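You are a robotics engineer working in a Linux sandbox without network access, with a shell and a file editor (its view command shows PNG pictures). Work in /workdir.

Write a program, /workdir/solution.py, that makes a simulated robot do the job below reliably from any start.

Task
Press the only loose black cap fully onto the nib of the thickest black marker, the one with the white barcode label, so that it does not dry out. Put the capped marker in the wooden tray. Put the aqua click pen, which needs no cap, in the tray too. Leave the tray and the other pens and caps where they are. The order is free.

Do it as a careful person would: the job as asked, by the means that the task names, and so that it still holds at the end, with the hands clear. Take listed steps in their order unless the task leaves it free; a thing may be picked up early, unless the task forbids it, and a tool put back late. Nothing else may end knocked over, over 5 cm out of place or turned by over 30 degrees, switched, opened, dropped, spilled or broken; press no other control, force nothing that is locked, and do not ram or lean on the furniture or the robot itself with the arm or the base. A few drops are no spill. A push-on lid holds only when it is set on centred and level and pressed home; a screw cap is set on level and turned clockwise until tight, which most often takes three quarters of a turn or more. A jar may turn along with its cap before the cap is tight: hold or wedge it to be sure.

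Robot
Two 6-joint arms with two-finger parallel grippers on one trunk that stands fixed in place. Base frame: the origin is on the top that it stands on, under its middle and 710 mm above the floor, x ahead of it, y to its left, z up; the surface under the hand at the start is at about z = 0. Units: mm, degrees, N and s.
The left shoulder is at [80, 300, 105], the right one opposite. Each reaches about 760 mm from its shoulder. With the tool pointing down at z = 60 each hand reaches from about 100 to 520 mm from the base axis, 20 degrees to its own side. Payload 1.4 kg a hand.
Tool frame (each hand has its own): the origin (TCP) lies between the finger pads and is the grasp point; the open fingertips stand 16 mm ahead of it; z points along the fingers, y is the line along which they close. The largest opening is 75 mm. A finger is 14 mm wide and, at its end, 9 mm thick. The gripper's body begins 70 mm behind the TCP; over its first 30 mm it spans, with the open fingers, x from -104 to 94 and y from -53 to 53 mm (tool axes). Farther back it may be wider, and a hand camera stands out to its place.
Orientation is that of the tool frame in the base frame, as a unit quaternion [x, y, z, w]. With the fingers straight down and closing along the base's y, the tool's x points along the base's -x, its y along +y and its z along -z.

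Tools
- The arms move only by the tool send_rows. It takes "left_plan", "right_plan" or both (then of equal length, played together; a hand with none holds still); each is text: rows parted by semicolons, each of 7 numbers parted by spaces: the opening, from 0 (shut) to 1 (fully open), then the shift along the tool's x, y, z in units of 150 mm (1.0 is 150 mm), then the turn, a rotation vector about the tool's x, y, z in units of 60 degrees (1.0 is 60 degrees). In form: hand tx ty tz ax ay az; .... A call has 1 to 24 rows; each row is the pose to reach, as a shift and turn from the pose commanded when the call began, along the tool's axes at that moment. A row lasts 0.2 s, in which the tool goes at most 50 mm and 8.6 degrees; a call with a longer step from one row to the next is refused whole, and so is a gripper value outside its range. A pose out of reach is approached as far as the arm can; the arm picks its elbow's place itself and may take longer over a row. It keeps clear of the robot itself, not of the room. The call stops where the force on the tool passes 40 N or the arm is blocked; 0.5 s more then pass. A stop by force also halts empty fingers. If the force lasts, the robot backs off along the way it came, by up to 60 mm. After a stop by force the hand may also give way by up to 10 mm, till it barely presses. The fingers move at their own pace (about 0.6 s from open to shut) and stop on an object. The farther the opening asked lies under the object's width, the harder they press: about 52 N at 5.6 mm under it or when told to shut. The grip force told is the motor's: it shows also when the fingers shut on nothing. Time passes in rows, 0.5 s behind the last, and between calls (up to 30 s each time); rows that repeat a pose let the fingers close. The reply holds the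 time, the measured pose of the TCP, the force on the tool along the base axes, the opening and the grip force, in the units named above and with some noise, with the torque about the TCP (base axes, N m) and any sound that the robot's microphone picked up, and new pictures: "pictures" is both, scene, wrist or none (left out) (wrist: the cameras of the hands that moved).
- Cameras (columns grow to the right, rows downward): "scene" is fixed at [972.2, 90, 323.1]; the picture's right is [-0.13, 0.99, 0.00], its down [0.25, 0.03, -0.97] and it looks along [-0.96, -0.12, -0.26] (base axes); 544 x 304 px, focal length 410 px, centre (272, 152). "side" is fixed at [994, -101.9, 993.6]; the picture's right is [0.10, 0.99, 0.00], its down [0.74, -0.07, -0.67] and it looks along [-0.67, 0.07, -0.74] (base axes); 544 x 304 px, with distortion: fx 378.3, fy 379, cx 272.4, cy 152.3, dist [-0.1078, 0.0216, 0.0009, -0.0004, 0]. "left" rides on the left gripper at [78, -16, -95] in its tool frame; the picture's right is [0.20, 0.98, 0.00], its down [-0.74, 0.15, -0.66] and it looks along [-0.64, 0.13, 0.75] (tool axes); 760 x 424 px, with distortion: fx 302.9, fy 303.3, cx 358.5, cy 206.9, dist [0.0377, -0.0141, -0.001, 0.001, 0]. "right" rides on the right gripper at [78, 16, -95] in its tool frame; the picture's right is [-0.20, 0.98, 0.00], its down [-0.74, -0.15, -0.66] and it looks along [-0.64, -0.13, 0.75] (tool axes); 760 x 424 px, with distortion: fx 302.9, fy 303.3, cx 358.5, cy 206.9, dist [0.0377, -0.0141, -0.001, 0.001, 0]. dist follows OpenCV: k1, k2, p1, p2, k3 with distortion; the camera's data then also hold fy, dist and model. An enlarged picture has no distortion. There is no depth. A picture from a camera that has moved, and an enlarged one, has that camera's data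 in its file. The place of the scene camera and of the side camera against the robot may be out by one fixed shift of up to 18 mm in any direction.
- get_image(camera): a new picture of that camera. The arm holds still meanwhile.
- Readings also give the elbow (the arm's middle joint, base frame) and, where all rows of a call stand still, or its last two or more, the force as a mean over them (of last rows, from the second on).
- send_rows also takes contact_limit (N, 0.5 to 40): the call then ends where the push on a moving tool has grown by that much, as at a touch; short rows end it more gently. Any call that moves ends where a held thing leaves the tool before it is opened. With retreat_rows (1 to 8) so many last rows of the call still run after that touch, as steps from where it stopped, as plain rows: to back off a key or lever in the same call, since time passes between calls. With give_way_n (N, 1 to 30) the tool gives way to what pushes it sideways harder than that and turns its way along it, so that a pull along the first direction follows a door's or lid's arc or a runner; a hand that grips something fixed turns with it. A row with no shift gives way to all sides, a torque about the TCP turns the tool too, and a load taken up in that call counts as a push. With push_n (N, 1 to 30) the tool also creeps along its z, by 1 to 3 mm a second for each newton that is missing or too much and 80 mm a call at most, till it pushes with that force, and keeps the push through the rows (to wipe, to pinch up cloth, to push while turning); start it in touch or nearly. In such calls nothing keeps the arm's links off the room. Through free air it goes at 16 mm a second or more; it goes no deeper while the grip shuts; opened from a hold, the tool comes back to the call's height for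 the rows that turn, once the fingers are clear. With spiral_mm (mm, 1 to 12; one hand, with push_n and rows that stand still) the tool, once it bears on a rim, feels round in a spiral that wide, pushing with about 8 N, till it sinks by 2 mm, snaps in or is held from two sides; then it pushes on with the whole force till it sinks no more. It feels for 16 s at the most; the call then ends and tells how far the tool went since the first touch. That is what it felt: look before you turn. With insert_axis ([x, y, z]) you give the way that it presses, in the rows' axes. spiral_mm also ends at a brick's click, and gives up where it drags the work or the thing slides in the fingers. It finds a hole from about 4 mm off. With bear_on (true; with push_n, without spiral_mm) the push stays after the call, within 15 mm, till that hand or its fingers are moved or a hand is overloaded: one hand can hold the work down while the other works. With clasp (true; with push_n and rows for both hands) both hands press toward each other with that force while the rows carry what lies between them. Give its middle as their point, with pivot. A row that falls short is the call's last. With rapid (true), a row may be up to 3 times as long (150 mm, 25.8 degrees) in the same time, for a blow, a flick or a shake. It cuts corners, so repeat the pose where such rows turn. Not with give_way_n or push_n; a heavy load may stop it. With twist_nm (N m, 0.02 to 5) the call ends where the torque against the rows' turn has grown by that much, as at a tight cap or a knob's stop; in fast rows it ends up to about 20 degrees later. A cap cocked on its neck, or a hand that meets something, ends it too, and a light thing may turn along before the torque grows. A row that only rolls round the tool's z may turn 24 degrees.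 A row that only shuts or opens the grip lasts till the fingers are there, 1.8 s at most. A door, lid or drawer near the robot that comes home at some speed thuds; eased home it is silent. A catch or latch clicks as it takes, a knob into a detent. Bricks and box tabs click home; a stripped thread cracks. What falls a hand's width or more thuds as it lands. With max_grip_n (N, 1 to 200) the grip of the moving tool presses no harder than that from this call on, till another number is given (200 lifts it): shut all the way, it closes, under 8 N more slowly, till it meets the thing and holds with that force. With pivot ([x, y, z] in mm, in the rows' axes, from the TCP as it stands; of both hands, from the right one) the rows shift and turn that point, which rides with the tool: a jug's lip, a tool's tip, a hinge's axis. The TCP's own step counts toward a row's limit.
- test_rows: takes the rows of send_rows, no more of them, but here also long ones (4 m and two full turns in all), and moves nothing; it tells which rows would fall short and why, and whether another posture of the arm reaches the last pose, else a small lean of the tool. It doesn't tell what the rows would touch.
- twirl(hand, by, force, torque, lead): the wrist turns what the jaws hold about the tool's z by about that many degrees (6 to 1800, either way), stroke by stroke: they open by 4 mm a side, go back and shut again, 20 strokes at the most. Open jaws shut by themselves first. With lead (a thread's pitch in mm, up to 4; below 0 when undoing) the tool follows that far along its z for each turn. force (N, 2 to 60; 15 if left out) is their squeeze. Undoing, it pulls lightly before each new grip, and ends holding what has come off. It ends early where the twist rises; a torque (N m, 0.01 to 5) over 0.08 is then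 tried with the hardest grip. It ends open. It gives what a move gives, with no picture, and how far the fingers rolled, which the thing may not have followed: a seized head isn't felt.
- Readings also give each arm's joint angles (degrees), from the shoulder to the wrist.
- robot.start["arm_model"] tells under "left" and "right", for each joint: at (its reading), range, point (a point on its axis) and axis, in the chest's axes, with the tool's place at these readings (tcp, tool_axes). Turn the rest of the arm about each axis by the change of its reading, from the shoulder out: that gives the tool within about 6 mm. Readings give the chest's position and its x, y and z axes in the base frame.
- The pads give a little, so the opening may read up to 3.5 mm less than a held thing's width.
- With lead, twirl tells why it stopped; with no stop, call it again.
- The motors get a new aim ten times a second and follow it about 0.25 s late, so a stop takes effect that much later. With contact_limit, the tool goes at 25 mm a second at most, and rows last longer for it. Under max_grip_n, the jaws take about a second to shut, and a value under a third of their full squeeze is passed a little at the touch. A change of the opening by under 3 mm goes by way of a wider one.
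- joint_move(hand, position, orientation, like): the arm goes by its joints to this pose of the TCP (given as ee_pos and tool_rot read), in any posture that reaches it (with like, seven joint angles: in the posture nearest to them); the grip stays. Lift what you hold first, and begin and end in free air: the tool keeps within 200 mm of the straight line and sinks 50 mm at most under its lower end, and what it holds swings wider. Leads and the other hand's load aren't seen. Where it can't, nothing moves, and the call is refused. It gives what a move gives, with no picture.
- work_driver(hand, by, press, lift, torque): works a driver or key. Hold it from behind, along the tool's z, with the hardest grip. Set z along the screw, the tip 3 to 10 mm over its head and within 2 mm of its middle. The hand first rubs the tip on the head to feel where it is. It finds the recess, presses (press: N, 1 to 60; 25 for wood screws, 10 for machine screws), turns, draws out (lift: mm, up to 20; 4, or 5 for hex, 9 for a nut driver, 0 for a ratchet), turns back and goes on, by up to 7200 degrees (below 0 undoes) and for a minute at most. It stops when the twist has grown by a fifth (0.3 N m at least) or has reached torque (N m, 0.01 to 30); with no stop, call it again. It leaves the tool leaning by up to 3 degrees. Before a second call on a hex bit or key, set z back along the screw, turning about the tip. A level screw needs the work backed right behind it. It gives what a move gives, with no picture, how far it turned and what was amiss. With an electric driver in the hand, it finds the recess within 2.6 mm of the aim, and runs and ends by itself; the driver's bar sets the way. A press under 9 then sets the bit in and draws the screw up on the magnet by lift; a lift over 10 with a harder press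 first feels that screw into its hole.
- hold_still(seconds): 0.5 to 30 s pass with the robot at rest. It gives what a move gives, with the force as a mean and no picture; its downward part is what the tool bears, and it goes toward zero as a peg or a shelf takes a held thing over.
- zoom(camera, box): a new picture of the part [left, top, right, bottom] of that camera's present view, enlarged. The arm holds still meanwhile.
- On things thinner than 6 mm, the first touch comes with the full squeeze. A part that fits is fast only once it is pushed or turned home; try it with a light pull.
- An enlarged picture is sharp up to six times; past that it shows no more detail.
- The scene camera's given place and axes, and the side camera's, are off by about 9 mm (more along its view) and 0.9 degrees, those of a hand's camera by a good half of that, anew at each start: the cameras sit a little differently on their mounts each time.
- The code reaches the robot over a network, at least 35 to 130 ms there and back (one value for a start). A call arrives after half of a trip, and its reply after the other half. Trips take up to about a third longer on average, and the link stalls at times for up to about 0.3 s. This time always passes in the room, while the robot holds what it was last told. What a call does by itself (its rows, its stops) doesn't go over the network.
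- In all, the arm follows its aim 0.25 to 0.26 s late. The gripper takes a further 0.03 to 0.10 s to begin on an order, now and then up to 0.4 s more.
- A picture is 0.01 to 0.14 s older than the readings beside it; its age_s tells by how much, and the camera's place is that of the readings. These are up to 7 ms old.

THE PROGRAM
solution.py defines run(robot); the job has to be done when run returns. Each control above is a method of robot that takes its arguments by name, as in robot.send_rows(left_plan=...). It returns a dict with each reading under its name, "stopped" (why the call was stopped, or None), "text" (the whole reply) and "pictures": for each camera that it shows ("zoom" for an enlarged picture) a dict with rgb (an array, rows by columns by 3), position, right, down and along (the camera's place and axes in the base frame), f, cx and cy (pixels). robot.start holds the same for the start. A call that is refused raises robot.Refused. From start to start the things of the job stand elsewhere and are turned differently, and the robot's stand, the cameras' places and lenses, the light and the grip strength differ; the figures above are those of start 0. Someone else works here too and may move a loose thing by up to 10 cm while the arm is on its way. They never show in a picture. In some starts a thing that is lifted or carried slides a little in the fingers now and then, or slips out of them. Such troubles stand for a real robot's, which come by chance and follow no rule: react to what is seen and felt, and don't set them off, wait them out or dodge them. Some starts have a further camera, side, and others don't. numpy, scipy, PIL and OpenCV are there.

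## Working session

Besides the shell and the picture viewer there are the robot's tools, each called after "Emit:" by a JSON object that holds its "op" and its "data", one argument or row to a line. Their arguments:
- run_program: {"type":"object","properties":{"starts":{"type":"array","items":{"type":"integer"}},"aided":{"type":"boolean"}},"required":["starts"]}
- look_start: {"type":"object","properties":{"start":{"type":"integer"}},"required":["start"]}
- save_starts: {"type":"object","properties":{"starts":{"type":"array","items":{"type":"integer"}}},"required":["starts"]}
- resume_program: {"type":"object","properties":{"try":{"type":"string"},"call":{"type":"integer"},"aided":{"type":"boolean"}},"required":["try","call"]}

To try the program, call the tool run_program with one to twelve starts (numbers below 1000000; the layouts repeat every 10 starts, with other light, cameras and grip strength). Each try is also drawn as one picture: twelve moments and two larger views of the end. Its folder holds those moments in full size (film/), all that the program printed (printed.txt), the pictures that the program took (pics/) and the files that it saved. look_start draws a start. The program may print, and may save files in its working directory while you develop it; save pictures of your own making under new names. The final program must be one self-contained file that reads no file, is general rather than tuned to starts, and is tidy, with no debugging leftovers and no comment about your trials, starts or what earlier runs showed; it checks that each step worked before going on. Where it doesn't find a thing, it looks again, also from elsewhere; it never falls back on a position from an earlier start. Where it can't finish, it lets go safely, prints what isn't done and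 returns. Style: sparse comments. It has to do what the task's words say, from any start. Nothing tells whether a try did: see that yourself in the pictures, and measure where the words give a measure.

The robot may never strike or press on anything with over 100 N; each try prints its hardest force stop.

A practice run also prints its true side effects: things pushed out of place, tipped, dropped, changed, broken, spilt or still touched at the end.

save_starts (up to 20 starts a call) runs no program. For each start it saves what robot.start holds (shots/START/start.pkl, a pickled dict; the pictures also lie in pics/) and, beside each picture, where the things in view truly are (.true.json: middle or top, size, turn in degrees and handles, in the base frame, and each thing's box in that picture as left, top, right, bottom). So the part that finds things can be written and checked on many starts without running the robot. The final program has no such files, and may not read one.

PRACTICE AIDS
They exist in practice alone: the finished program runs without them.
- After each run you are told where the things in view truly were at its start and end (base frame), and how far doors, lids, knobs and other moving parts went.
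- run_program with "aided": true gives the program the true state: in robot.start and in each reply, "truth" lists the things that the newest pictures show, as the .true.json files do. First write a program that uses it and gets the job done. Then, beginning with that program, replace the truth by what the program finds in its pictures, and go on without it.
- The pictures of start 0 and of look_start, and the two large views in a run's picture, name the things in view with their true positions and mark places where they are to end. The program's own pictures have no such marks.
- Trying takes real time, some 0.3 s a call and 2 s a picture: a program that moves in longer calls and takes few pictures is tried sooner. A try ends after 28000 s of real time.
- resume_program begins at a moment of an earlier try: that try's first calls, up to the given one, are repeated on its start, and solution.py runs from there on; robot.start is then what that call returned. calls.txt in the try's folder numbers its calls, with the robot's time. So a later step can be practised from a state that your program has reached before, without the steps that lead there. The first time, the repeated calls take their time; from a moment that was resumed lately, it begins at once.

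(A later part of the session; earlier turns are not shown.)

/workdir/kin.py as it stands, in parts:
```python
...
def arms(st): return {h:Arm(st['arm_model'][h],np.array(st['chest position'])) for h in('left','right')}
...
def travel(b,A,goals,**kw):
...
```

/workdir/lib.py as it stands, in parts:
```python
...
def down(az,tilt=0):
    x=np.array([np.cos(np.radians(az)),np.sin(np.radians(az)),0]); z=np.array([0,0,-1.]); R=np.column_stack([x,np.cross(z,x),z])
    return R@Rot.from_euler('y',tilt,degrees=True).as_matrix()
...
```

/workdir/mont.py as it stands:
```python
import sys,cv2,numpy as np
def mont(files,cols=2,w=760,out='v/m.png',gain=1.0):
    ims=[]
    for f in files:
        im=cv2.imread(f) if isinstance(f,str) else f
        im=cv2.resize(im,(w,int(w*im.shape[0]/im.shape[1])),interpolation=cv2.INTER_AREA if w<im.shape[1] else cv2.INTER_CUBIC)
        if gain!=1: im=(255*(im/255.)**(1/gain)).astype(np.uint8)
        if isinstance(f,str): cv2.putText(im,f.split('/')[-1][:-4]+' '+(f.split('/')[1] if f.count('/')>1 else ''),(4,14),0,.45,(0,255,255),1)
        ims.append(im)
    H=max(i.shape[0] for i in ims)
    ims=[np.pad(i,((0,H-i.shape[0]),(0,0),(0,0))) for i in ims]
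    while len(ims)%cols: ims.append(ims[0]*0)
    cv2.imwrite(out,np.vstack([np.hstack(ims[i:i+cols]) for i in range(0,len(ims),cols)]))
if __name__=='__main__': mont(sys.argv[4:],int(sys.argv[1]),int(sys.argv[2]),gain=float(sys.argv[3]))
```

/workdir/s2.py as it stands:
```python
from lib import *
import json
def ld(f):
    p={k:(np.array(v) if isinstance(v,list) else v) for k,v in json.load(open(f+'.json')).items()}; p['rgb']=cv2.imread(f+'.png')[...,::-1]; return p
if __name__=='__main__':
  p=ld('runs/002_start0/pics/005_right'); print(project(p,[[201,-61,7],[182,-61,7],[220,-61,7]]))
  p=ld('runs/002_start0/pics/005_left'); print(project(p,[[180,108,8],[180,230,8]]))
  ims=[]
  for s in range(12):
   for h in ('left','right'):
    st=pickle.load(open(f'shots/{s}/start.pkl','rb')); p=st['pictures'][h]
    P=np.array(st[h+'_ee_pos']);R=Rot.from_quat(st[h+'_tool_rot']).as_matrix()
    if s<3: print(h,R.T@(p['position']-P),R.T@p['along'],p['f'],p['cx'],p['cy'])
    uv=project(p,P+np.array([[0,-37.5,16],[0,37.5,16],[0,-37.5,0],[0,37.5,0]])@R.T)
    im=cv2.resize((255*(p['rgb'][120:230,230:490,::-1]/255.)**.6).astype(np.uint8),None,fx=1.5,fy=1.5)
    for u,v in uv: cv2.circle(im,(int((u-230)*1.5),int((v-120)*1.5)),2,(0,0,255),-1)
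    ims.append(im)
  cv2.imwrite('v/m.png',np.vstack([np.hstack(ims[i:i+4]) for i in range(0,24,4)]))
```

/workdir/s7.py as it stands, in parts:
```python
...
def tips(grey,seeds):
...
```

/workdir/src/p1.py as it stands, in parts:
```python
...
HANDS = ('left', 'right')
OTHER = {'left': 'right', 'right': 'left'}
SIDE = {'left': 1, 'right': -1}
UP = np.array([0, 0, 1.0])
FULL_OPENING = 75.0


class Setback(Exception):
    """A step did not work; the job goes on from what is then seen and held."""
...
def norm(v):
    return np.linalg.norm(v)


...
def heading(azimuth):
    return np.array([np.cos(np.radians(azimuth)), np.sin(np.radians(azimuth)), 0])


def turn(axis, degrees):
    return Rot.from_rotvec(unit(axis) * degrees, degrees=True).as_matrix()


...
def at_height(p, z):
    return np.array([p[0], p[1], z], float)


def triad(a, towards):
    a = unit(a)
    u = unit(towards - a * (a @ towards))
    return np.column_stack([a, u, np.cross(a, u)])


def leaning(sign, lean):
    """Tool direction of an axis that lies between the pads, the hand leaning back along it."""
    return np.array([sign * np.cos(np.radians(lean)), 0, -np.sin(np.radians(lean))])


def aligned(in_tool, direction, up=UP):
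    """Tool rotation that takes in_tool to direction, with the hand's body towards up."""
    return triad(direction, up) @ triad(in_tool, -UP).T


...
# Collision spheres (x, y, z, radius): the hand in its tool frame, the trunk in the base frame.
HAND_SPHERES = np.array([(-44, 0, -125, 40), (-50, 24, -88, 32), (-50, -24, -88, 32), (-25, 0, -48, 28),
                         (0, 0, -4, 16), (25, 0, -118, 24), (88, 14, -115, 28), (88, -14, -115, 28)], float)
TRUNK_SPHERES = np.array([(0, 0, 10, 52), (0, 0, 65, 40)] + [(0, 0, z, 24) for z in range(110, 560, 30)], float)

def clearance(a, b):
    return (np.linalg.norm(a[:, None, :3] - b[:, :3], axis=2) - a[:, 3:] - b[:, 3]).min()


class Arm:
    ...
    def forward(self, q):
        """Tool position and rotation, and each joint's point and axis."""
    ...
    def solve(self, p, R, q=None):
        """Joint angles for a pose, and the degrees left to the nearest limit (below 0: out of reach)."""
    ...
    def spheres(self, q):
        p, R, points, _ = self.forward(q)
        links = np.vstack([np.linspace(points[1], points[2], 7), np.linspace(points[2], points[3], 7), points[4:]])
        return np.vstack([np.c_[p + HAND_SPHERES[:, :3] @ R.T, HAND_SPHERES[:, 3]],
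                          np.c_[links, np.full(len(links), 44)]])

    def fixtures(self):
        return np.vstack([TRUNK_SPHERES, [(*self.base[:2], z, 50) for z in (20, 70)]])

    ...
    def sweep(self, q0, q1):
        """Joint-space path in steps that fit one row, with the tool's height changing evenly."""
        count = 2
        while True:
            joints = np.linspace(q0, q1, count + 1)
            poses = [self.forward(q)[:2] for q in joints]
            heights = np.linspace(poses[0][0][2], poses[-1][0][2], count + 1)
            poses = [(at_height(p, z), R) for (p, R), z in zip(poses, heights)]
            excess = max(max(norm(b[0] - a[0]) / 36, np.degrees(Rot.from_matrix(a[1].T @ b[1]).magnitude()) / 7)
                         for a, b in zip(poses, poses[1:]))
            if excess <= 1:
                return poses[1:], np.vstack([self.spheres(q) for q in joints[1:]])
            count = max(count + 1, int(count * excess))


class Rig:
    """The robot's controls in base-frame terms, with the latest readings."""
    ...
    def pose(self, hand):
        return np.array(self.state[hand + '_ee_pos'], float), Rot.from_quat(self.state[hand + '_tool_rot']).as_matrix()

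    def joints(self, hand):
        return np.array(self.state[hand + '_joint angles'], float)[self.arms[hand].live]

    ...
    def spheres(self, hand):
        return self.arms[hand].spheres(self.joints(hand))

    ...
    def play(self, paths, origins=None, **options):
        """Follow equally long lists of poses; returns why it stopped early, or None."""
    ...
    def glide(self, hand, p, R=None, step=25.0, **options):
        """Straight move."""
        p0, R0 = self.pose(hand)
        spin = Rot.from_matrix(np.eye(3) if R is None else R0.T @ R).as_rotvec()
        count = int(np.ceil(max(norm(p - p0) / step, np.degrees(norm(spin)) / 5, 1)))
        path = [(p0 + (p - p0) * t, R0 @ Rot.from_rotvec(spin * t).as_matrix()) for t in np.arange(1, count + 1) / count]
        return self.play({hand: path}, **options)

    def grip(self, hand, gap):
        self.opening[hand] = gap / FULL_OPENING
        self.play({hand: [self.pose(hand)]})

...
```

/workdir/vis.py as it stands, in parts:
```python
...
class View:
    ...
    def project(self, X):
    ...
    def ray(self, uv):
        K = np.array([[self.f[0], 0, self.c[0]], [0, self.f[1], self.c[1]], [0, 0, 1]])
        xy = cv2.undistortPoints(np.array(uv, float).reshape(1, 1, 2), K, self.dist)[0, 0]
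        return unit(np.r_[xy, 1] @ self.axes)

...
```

View /workdir/v/m.png

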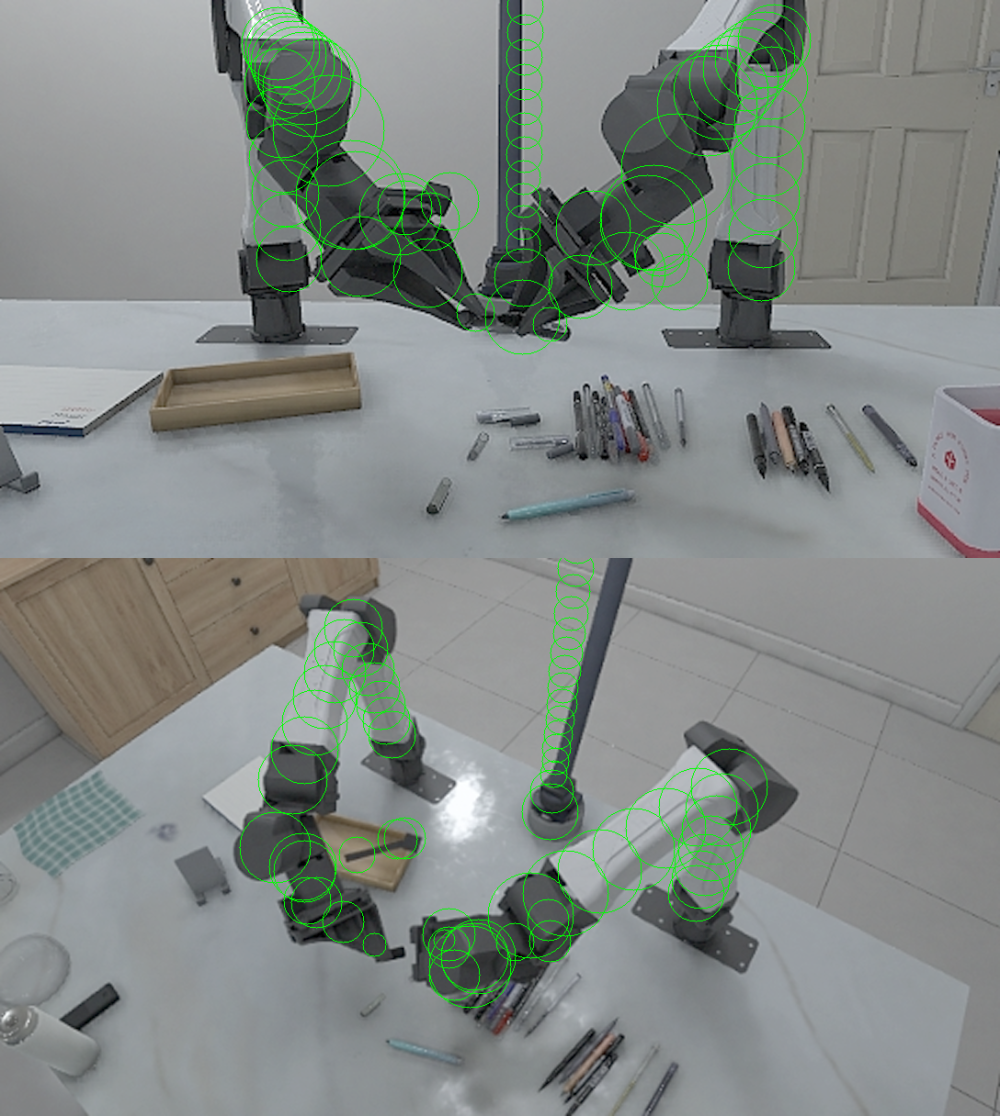

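```bash
cd /workdir && python3 - <<'EOF'
s=open('src/p1.py').read()
a=s.index("HAND_SPHERES = np"); b=s.index("TRUNK_SPHERES = np")
s=s[:a]+'''HAND_SPHERES = np.array([(0, 0, -4, 16), (-28, 0, -48, 32), (-44, 0, -125, 38), (30, 0, -118, 24), (88, 0, -115, 34)]
                        + [(x, y, -87, 31) for x in (-74, -16) for y in (-24, 24)], float)
'''+s[b:]
s=s.replace("np.full(len(links), 44)","np.full(len(links), 48)")
open('src/p1.py','w').write(s)
EOF
cat > t2.py <<'EOF'
import sys,pickle,itertools; sys.path.insert(0,'src')
from p1 import *
np.set_printoptions(precision=0,suppress=True,linewidth=200)
class R: start=pickle.load(open('shots/2/start.pkl','rb'))
rig=Rig(R); A=rig.arms
def ev(P,az,el,rc,rm,lc=15,lm=12):
    d=heading(az)*np.cos(np.radians(el))+UP*np.sin(np.radians(el)); u=triad(d,UP)[:,1]
    Rc=aligned(leaning(-1,lc),-d,turn(d,rc)@u); Rm=aligned(leaning(1,lm),d,turn(d,rm)@u)
    pc=P-d*21-Rc@[0,0,9]; pm=P+d*36-Rm@[0,0,9]
    qc,mc=A['right'].solve(pc,Rc); qm,mm=A['left'].solve(pm,Rm)
    if min(mc,mm)<0: return None
    Sc,Sm=A['right'].spheres(qc),A['left'].spheres(qm)
    cam=pc+Rc@[78,16,-95]; bg=lambda X: cam+(X-cam)*cam[2]/(cam[2]-X[2])
    # compliance along d
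    comp=[]
    for h,q in(('right',qc),('left',qm)):
        _,_,pts,axs=A[h].forward(q); J=np.cross(axs,P-pts).T; C=J@np.diag(1/np.array([280,280,270,12.5,12.5,12]))@J.T/1000; comp.append(C)
    C=comp[0]+comp[1]
    return dict(m=(round(mc),round(mm)),mutual=round(clearance(Sc[1:],Sm[1:])),pole=round(min(clearance(Sc[:9],TRUNK_SPHERES),clearance(Sm[:9],TRUNK_SPHERES))),low=round(min((S[1:9,2]-S[1:9,3]).min() for S in(Sc,Sm))),bg=(bg(P)[:2],bg(P+d*45)[:2]),qc=qc,qm=qm,cd=round(d@C@d,1),eig=np.linalg.eigvalsh(C).round(1).tolist())
print(ev(np.array([400,0,130.]),150,-20,-50,40,15,10))
for P in([250,-30,70],[270,-60,70],[330,-70,70]):
  for az,el in((180,0),(165,0),(150,0),(195,0)):
    for rc,rm in((-45,45),(-35,55),(-50,50)):
        print(P,az,el,rc,rm,ev(np.array(P,float),az,el,rc,rm))
EOF
python3 t2.py | sed 's/array//g; s/np.float64//g'
```

```text
{'m': (62, 47), 'mutual': 48, 'pole': 241, 'low': 124, 'bg': (([556.,  74.]), ([431., 102.])), 'qc': ([ 26.,  13., 101.,  25.,  64.,  50.]), 'qm': ([26., 16., 98., 36., 49.,  4.]), 'cd': (7.5), 'eig': [3.5, 5.0, 8.6]}
[250, -30, 70] 180 0 -45 45 {'m': (42, 36), 'mutual': 50, 'pole': 53, 'low': 72, 'bg': (([270.,  24.]), ([192.,  24.])), 'qc': ([ 28.,  17., 111.,  45.,  44.,  25.]), 'qm': ([ 52.,  -8., 139.,   5.,  75.,  63.]), 'cd': (6.6), 'eig': [3.1, 6.6, 6.8]}
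[250, -30, 70] 180 0 -35 55 {'m': (35, 27), 'mutual': 50, 'pole': 58, 'low': 73, 'bg': (([268.,   6.]), ([194.,   6.])), 'qc': ([ 31.,  19., 104.,  53.,  53.,  28.]), 'qm': ([ 49.,  -9., 148., -12.,  68.,  66.]), 'cd': (6.8), 'eig': [3.1, 6.5, 7.2]}
[250, -30, 70] 180 0 -50 50 {'m': (37, 31), 'mutual': 54, 'pole': 55, 'low': 68, 'bg': (([271.,  34.]), ([191.,  34.])), 'qc': ([ 27.,  17., 113.,  41.,  39.,  24.]), 'qm': ([ 50.,  -9., 144.,  -3.,  71.,  64.]), 'cd': (6.3), 'eig': [2.6, 6.4, 7.0]}
[250, -30, 70] 165 0 -45 45 {'m': (45, 42), 'mutual': 50, 'pole': 91, 'low': 72, 'bg': (([283.,  17.]), ([208.,  37.])), 'qc': ([ 27.,   6., 125.,  28.,  47.,  44.]), 'qm': ([ 46.,  -3., 133.,  12.,  61.,  46.]), 'cd': (6.8), 'eig': [2.9, 5.6, 7.2]}
[250, -30, 70] 165 0 -35 55 {'m': (48, 34), 'mutual': 50, 'pole': 96, 'low': 73, 'bg': (([277.,   1.]), ([205.,  20.])), 'qc': ([ 30.,   9., 117.,  40.,  55.,  44.]), 'qm': ([ 42.,  -2., 141.,  -2.,  52.,  49.]), 'cd': (6.7), 'eig': [3.0, 5.4, 7.3]}
[250, -30, 70] 165 0 -50 50 {'m': (41, 38), 'mutual': 54, 'pole': 95, 'low': 68, 'bg': (([287.,  26.]), ([210.,  47.])), 'qc': ([ 25.,   5., 129.,  21.,  43.,  44.]), 'qm': ([ 44.,  -3., 137.,   5.,  56.,  47.]), 'cd': (6.6), 'eig': [2.4, 5.8, 6.9]}
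[250, -30, 70] 150 0 -45 45 {'m': (37, 49), 'mutual': 50, 'pole': 132, 'low': 72, 'bg': (([294.,   6.]), ([227.,  45.])), 'qc': ([ 28.,  -5., 138.,  14.,  54.,  62.]), 'qm': ([ 42.,   5., 123.,  25.,  51.,  27.]), 'cd': (6.6), 'eig': [3.1, 4.9, 7.4]}
[250, -30, 70] 150 0 -35 55 {'m': (46, 38), 'mutual': 50, 'pole': 138, 'low': 73, 'bg': (([284.,  -7.]), ([219.,  30.])), 'qc': ([ 30.,  -1., 129.,  29.,  60.,  62.]), 'qm': ([ 38.,   7., 128.,  16.,  40.,  28.]), 'cd': (6.1), 'eig': [3.0, 4.8, 7.2]}
[250, -30, 70] 150 0 -50 50 {'m': (32, 43), 'mutual': 54, 'pole': 135, 'low': 68, 'bg': (([301.,  15.]), ([231.,  55.])), 'qc': ([ 26.,  -6., 143.,   6.,  51.,  63.]), 'qm': ([ 40.,   6., 126.,  21.,  45.,  27.]), 'cd': (6.3), 'eig': [2.5, 5.1, 7.1]}
[250, -30, 70] 195 0 -45 45 {'m': (25, 33), 'mutual': 50, 'pole': 30, 'low': 72, 'bg': (([255.,  27.]), ([180.,   7.])), 'qc': ([30., 28., 95., 63., 43.,  7.]), 'qm': ([ 59., -10., 142.,   3.,  91.,  79.]), 'cd': (6.2), 'eig': [3.4, 6.0, 7.7]}
[250, -30, 70] 195 0 -35 55 {'m': (22, 23), 'mutual': 50, 'pole': 29, 'low': 73, 'bg': (([258.,  10.]), ([186.,  -9.])), 'qc': ([33., 28., 91., 66., 53., 12.]), 'qm': ([ 58., -12., 152., -16.,  88.,  80.]), 'cd': (6.6), 'eig': [3.3, 6.2, 8.2]}
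[250, -30, 70] 195 0 -50 50 {'m': (27, 28), 'mutual': 54, 'pole': 29, 'low': 68, 'bg': (([254.,  37.]), ([177.,  17.])), 'qc': ([29., 29., 96., 61., 39.,  4.]), 'qm': ([ 58., -12., 147.,  -6.,  89.,  79.]), 'cd': (5.9), 'eig': [3.1, 5.8, 8.0]}
[270, -60, 70] 180 0 -45 45 {'m': (36, 43), 'mutual': 50, 'pole': 65, 'low': 72, 'bg': (([290.,  -6.]), ([212.,  -6.])), 'qc': ([ 22.,  20., 107.,  52.,  43.,  16.]), 'qm': ([ 52.,  -0., 132.,   4.,  75.,  63.]), 'cd': (6.6), 'eig': [3.2, 6.7, 6.8]}
[270, -60, 70] 180 0 -35 55 {'m': (30, 34), 'mutual': 50, 'pole': 66, 'low': 73, 'bg': (([288., -24.]), ([214., -24.])), 'qc': ([ 25.,  20., 102.,  58.,  52.,  20.]), 'qm': ([ 50.,  -1., 141., -14.,  69.,  67.]), 'cd': (6.9), 'eig': [3.2, 6.6, 7.3]}
[270, -60, 70] 180 0 -50 50 {'m': (36, 38), 'mutual': 54, 'pole': 66, 'low': 68, 'bg': (([291.,   4.]), ([211.,   4.])), 'qc': ([ 20.,  20., 109.,  49.,  38.,  14.]), 'qm': ([ 51.,  -1., 137.,  -4.,  72.,  65.]), 'cd': (6.3), 'eig': [2.8, 6.4, 7.1]}
[270, -60, 70] 165 0 -45 45 {'m': (43, 50), 'mutual': 50, 'pole': 96, 'low': 72, 'bg': (([303., -13.]), ([228.,   7.])), 'qc': ([ 20.,   9., 122.,  35.,  45.,  35.]), 'qm': ([ 47.,   5., 125.,  12.,  61.,  47.]), 'cd': (6.9), 'eig': [2.9, 5.7, 7.1]}
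[270, -60, 70] 165 0 -35 55 {'m': (43, 42), 'mutual': 50, 'pole': 99, 'low': 73, 'bg': (([297., -29.]), ([225., -10.])), 'qc': ([ 23.,  11., 114.,  45.,  53.,  37.]), 'qm': ([ 44.,   5., 133.,  -3.,  53.,  51.]), 'cd': (6.9), 'eig': [3.0, 5.5, 7.3]}
[270, -60, 70] 165 0 -50 50 {'m': (39, 46), 'mutual': 54, 'pole': 99, 'low': 68, 'bg': (([307.,  -4.]), ([230.,  17.])), 'qc': ([ 19.,   8., 125.,  29.,  41.,  34.]), 'qm': ([ 45.,   5., 129.,   5.,  57.,  49.]), 'cd': (6.6), 'eig': [2.4, 5.9, 6.8]}
[270, -60, 70] 150 0 -45 45 {'m': (40, 49), 'mutual': 50, 'pole': 135, 'low': 72, 'bg': (([314., -24.]), ([247.,  15.])), 'qc': ([ 20.,  -2., 135.,  20.,  50.,  54.]), 'qm': ([ 43.,  12., 115.,  25.,  51.,  28.]), 'cd': (6.7), 'eig': [3.0, 4.9, 7.4]}
[270, -60, 70] 150 0 -35 55 {'m': (49, 39), 'mutual': 50, 'pole': 139, 'low': 73, 'bg': (([304., -37.]), ([239.,  -0.])), 'qc': ([ 22.,   1., 126.,  33.,  57.,  54.]), 'qm': ([ 40.,  13., 120.,  15.,  41.,  31.]), 'cd': (6.2), 'eig': [2.9, 4.8, 7.3]}
[270, -60, 70] 150 0 -50 50 {'m': (36, 44), 'mutual': 54, 'pole': 138, 'low': 68, 'bg': (([321., -15.]), ([251.,  25.])), 'qc': ([ 18.,  -3., 139.,  13.,  47.,  54.]), 'qm': ([ 42.,  12., 118.,  20.,  46.,  29.]), 'cd': (6.4), 'eig': [2.4, 5.2, 7.1]}
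[270, -60, 70] 195 0 -45 45 {'m': (19, 39), 'mutual': 50, 'pole': 54, 'low': 72, 'bg': (([275.,  -3.]), ([200., -23.])), 'qc': ([25., 31., 91., 69., 44., -1.]), 'qm': ([ 59.,  -2., 134.,   2.,  90.,  79.]), 'cd': (6.3), 'eig': [3.6, 6.1, 7.9]}
[270, -60, 70] 195 0 -35 55 {'m': (17, 31), 'mutual': 50, 'pole': 49, 'low': 73, 'bg': (([278., -20.]), ([206., -39.])), 'qc': ([28., 30., 88., 71., 53.,  5.]), 'qm': ([ 57.,  -3., 144., -17.,  88.,  80.]), 'cd': (6.8), 'eig': [3.4, 6.3, 8.4]}
[270, -60, 70] 195 0 -50 50 {'m': (19, 35), 'mutual': 54, 'pole': 51, 'low': 68, 'bg': (([274.,   7.]), ([197., -13.])), 'qc': ([24., 31., 92., 69., 40., -5.]), 'qm': ([ 58.,  -3., 140.,  -7.,  89.,  79.]), 'cd': (6.0), 'eig': [3.3, 5.9, 8.1]}
[330, -70, 70] 180 0 -45 45 {'m': (25, 55), 'mutual': 50, 'pole': 124, 'low': 72, 'bg': (([350., -16.]), ([272., -16.])), 'qc': ([17., 32., 89., 63., 43., 10.]), 'qm': ([ 45.,  10., 120.,   7.,  70.,  58.]), 'cd': (6.8), 'eig': [3.5, 6.7, 6.9]}
[330, -70, 70] 180 0 -35 55 {'m': (20, 46), 'mutual': 50, 'pole': 120, 'low': 73, 'bg': (([348., -34.]), ([274., -34.])), 'qc': ([20., 33., 84., 68., 52., 14.]), 'qm': ([ 43.,   9., 129., -10.,  63.,  62.]), 'cd': (7.1), 'eig': [3.4, 6.5, 7.4]}
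[330, -70, 70] 180 0 -50 50 {'m': (27, 50), 'mutual': 54, 'pole': 122, 'low': 68, 'bg': (([351.,  -6.]), ([271.,  -6.])), 'qc': ([16., 32., 91., 61., 38.,  7.]), 'qm': ([ 44.,   9., 125.,  -1.,  67.,  60.]), 'cd': (6.5), 'eig': [3.1, 6.5, 7.0]}
[330, -70, 70] 165 0 -45 45 {'m': (42, 56), 'mutual': 50, 'pole': 150, 'low': 72, 'bg': (([363., -23.]), ([288.,  -3.])), 'qc': ([ 15.,  21., 106.,  44.,  44.,  28.]), 'qm': ([ 41.,  15., 112.,  17.,  58.,  41.]), 'cd': (7.0), 'eig': [3.1, 5.7, 7.2]}
[330, -70, 70] 165 0 -35 55 {'m': (35, 47), 'mutual': 50, 'pole': 150, 'low': 73, 'bg': (([357., -39.]), ([285., -20.])), 'qc': ([18., 23., 99., 53., 53., 30.]), 'qm': ([ 38.,  15., 120.,   3.,  49.,  46.]), 'cd': (6.9), 'eig': [3.1, 5.4, 7.4]}
[330, -70, 70] 165 0 -50 50 {'m': (37, 51), 'mutual': 54, 'pole': 150, 'low': 68, 'bg': (([367., -14.]), ([290.,   7.])), 'qc': ([ 14.,  20., 109.,  39.,  39.,  28.]), 'qm': ([ 40.,  15., 116.,  10.,  53.,  43.]), 'cd': (6.6), 'eig': [2.6, 5.9, 6.8]}
[330, -70, 70] 150 0 -45 45 {'m': (46, 47), 'mutual': 50, 'pole': 186, 'low': 72, 'bg': (([374., -34.]), ([307.,   5.])), 'qc': ([ 14.,  10., 121.,  26.,  48.,  47.]), 'qm': ([38., 23., 99., 33., 49., 22.]), 'cd': (6.7), 'eig': [3.0, 5.0, 7.4]}
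[330, -70, 70] 150 0 -35 55 {'m': (49, 37), 'mutual': 50, 'pole': 190, 'low': 73, 'bg': (([364., -47.]), ([299., -10.])), 'qc': ([ 17.,  13., 112.,  39.,  55.,  47.]), 'qm': ([ 36.,  24., 104.,  25.,  39.,  25.]), 'cd': (6.3), 'eig': [3.0, 4.9, 7.3]}
[330, -70, 70] 150 0 -50 50 {'m': (42, 42), 'mutual': 54, 'pole': 188, 'low': 68, 'bg': (([381., -25.]), ([311.,  15.])), 'qc': ([ 13.,   9., 125.,  19.,  44.,  48.]), 'qm': ([ 37.,  24., 102.,  29.,  44.,  23.]), 'cd': (6.3), 'eig': [2.5, 5.2, 7.0]}
[330, -70, 70] 195 0 -45 45 {'m': (6, 45), 'mutual': 50, 'pole': 115, 'low': 72, 'bg': (([335., -13.]), ([260., -33.])), 'qc': ([20., 44., 70., 82., 45., -7.]), 'qm': ([ 51.,   7., 125.,   2.,  85.,  73.]), 'cd': (6.5), 'eig': [3.9, 6.3, 7.8]}
[330, -70, 70] 195 0 -35 55 {'m': (5, 40), 'mutual': 50, 'pole': 105, 'low': 73, 'bg': (([338., -30.]), ([266., -49.])), 'qc': ([23., 43., 67., 83., 54., -1.]), 'qm': ([ 49.,   6., 135., -16.,  81.,  75.]), 'cd': (6.9), 'eig': [3.7, 6.5, 8.3]}
[330, -70, 70] 195 0 -50 50 {'m': (5, 44), 'mutual': 55, 'pole': 110, 'low': 68, 'bg': (([334.,  -3.]), ([257., -23.])), 'qc': ([ 19.,  45.,  70.,  83.,  41., -11.]), 'qm': ([ 50.,   6., 130.,  -7.,  83.,  74.]), 'cd': (6.2), 'eig': [3.6, 6.2, 8.1]}
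```

```bash
cd /workdir && python3 - <<'EOF'
s=open('src/p1.py').read()
s=s.replace("return poses[1:], np.vstack([self.spheres(q) for q in joints[1:]])","return poses[1:], np.array([self.spheres(q) for q in joints[1:]])")
s=s.replace('''    def grip(self, hand, gap):''','''    def travel(self, hand, p, R):
        """Rise, swing over clear of the trunk and the other arm, and come down."""
        arm = self.arms[hand]
        p0, R0 = self.pose(hand)
        height = max(p0[2], p[2], CARRY_HEIGHT)
        if height > p0[2] + 10:
            self.glide(hand, at_height(p0, height))
        goal, margin = arm.solve(at_height(p, height), R)
        if margin < 0:
            goal, margin = arm.solve(p, R)
        if margin < 0:
            raise Setback('a pose is out of reach')
        start = self.joints(hand)
        path, swept = arm.sweep(start, goal)
        if clearance(swept[:, :len(HAND_SPHERES)].reshape(-1, 4), arm.fixtures()) < 5:
            # Roll the wrist out in front, away from the trunk.
            via = arm.solve(at_height(arm.base + 330 * heading(-25 * SIDE[hand]), height), R)[0]
            legs = [start, np.r_[via[:5], start[5]], np.r_[via[:5], goal[5]], goal]
            legs = [arm.sweep(a, b) for a, b in zip(legs, legs[1:])]
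            path, swept = sum((leg[0] for leg in legs), []), np.vstack([leg[1] for leg in legs])
        self.make_room(OTHER[hand], swept.reshape(-1, 4))
        if not self.play({hand: path}) and norm(self.pose(hand)[0] - p) > 3:
            self.glide(hand, p, R)

    def make_room(self, hand, swept):
        """Swing an arm outwards until it is clear of the given spheres."""
        arm, start = self.arms[hand], self.joints(hand)
        for swing in range(0, 100, 8):
            goal = start + np.eye(6)[0] * swing * SIDE[hand] * arm.axes[0, 2]
            if clearance(arm.spheres(goal), swept) > 25:
                break
        if swing:
            self.play({hand: arm.sweep(start, goal)[0]})

    def grip(self, hand, gap):''')
s=s.replace("FULL_OPENING = 75.0\n","FULL_OPENING = 75.0\nCARRY_HEIGHT = 65.0\n")
open('src/p1.py','w').write(s)
EOF
cat > t3.py <<'EOF'
import sys,pickle; sys.path.insert(0,'src')
from p1 import *
from vis import View
from s2 import ld
np.set_printoptions(precision=1,suppress=True,linewidth=200)
class R: start=pickle.load(open('shots/2/start.pkl','rb'))
rig=Rig(R); A=rig.arms['left']
for lean in(0,15,30):
  print(lean,[(r,max([z for z in range(10,300,10) if A.solve(np.array([60+r,300,z]),aligned(leaning(1,lean),heading(180)))[1]>1] or [0])) for r in range(150,680,50)])
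# finger corners
for h,off,pts in(('left',0,[(274,143),(232,192),(98,292),(125,365),(243,352),(441,170),(429,190),(424,325),(555,305),(590,365),(375,330)]),('right',760,[(1017,184),(1027,200),(1039,352),(900,320),(854,395),(1186,153),(1225,200),(1352,315),(1322,390),(1245,380)])):
    st=R.start; v=View(st['pictures'][h]); P,Q=rig.pose(h); C=Q.T@(v.pos-P)
    for u,w in pts:
        r=Q.T@v.ray((u-off,w)); print(h,(u-off,w),[C+r*(x-C[0])/r[0] for x in(5,-15,-40)])
EOF
python3 t3.py | sed 's/array//g'
```

```text
0 [(150, 160), (200, 170), (250, 170), (300, 160), (350, 140), (400, 100), (450, 40), (500, 0), (550, 0), (600, 0), (650, 0)]
15 [(150, 200), (200, 220), (250, 230), (300, 230), (350, 220), (400, 190), (450, 160), (500, 90), (550, 0), (600, 0), (650, 0)]
30 [(150, 260), (200, 280), (250, 290), (300, 290), (350, 290), (400, 280), (450, 250), (500, 200), (550, 130), (600, 10), (650, 0)]
left (274, 143) [([  5. , -40. ,  24.1]), ([-15. , -46.3,  56.9]), ([-40. , -54.1,  97.8])]
left (232, 192) [([  5. , -46.8, -12.4]), ([-15. , -54.9,  10.3]), ([-40. , -65.1,  38.8])]
left (98, 292) [([  5. , -63.9, -54.3]), ([-15. , -76.7, -43.1]), ([-40. , -92.7, -29. ])]
left (125, 365) [([  5. , -50.1, -69.4]), ([-15. , -59.1, -62.3]), ([-40. , -70.4, -53.4])]
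left (243, 352) [([  5. , -28.4, -65.2]), ([-15. , -31.4, -56.9]), ([-40. , -35.3, -46.5])]
left (441, 170) [([ 5. , 38.5, 26.5]), ([-15. ,  53.7,  59.9]), ([-40. ,  72.8, 101.6])]
left (429, 190) [([ 5. , 29.1,  8.5]), ([-15. ,  41.8,  36.9]), ([-40. ,  57.6,  72.5])]
left (424, 325) [([  5. ,  16. , -54.2]), ([-15. ,  25.1, -42.9]), ([-40. ,  36.5, -28.8])]
left (555, 305) [([  5. ,  61.4, -42.4]), ([-15. ,  82.9, -27.9]), ([-40. , 109.8,  -9.8])]
left (590, 365) [([  5. ,  62. , -60.3]), ([-15. ,  83.7, -50.7]), ([-40. , 110.8, -38.7])]
left (375, 330) [([  5. ,   2.3, -57.1]), ([-15. ,   7.6, -46.6]), ([-40. ,  14.3, -33.5])]
right (257, 184) [([  5. , -46. ,  18.3]), ([-15. , -63.3,  49.2]), ([-40. , -84.9,  87.8])]
right (267, 200) [([  5. , -37.8,   4.7]), ([-15. , -52.8,  31.9]), ([-40. , -71.6,  65.9])]
right (279, 352) [([  5. , -18.5, -60.5]), ([-15. , -28.3, -51.1]), ([-40. , -40.5, -39.3])]
right (140, 320) [([  5. , -66.8, -46.3]), ([-15. , -89.7, -33. ]), ([ -40. , -118.4,  -16.4])]
right (94, 395) [([  5. , -67.4, -66.7]), ([-15. , -90.6, -59. ]), ([ -40. , -119.5,  -49.4])]
right (426, 153) [([ 5. , 31.9, 19.6]), ([-15. ,  35.9,  50.9]), ([-40. ,  40.8,  90. ])]
right (465, 200) [([  5. ,  39.7, -14. ]), ([-15. ,  45.8,   8.1]), ([-40. ,  53.4,  35.7])]
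right (592, 315) [([  5. ,  55.8, -58.4]), ([-15. ,  66.3, -48.4]), ([-40. ,  79.4, -36. ])]
right (562, 390) [([  5. ,  42.7, -72.8]), ([-15. ,  49.7, -66.8]), ([-40. ,  58.3, -59.2])]
right (485, 380) [([  5. ,  29.1, -70.2]), ([-15. ,  32.4, -63.5]), ([-40. ,  36.4, -55. ])]
```

```bash
cd /workdir && cat > t4.py <<'EOF'
import sys,pickle; sys.path.insert(0,'src')
from p1 import *
from vis import View
from s7 import tips,solve
from mont import mont
FINGER=np.array([(6.5,0,15.5),(6.5,2,15.5),(0,0,15.5),(0,2,15.5),(-4,0,10),(-40,0,-32),(-75,0,-66),(5,8,-14),(5,25,-50),(5,25,-68),(5,0,-68)])
ims=[]
L=pickle.load(open('runs/003_start2/log.pkl','rb')); st=pickle.load(open('shots/2/start.pkl','rb'))
for h in HANDS:
    P=np.array(st[h+'_ee_pos']);R=Rot.from_quat(st[h+'_tool_rot']).as_matrix(); v0=View(st['pictures'][h])
    for tag,gap in(('high',75),('touch',38)):
        pic=[r['pictures'][c] for t,c,r in L if t==tag and c==h][0]
        if tag=='high':
            uv=tips(View(pic).grey,v0.project(P+np.array([[3,-38.5,18],[3,38.5,18]])@R.T)); m,e=solve(v0,P,R,uv,77); sh=R@(np.array([6,0,15.5])-m); print(h,m,e)
        v=View(st['pictures'][h],sh); k=2
        im=cv2.resize((255*(pic['rgb'][...,::-1]/255.)**.6).astype(np.uint8),None,fx=k,fy=k,interpolation=cv2.INTER_CUBIC)
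        for sg in(1,-1):
            X=(FINGER+[0,gap/2,0])*[1,sg,1]; q=(v.project(P+X@R.T)+.5)*k-.5
            cv2.polylines(im,[cv2.convexHull(np.round(q).astype(np.int32))],True,(0,255,0),1)
            for a in q: cv2.circle(im,tuple(np.round(a).astype(int)),2,(0,0,255),-1)
        ims.append(im[240:760,180:1220])
mont(ims,2,900)
EOF
python3 t4.py
```

```text
left [ 8.02 -2.25 20.91] 0.9637354047434743
right [ 7.36 -6.77 15.96] 0.1846639324444275
```

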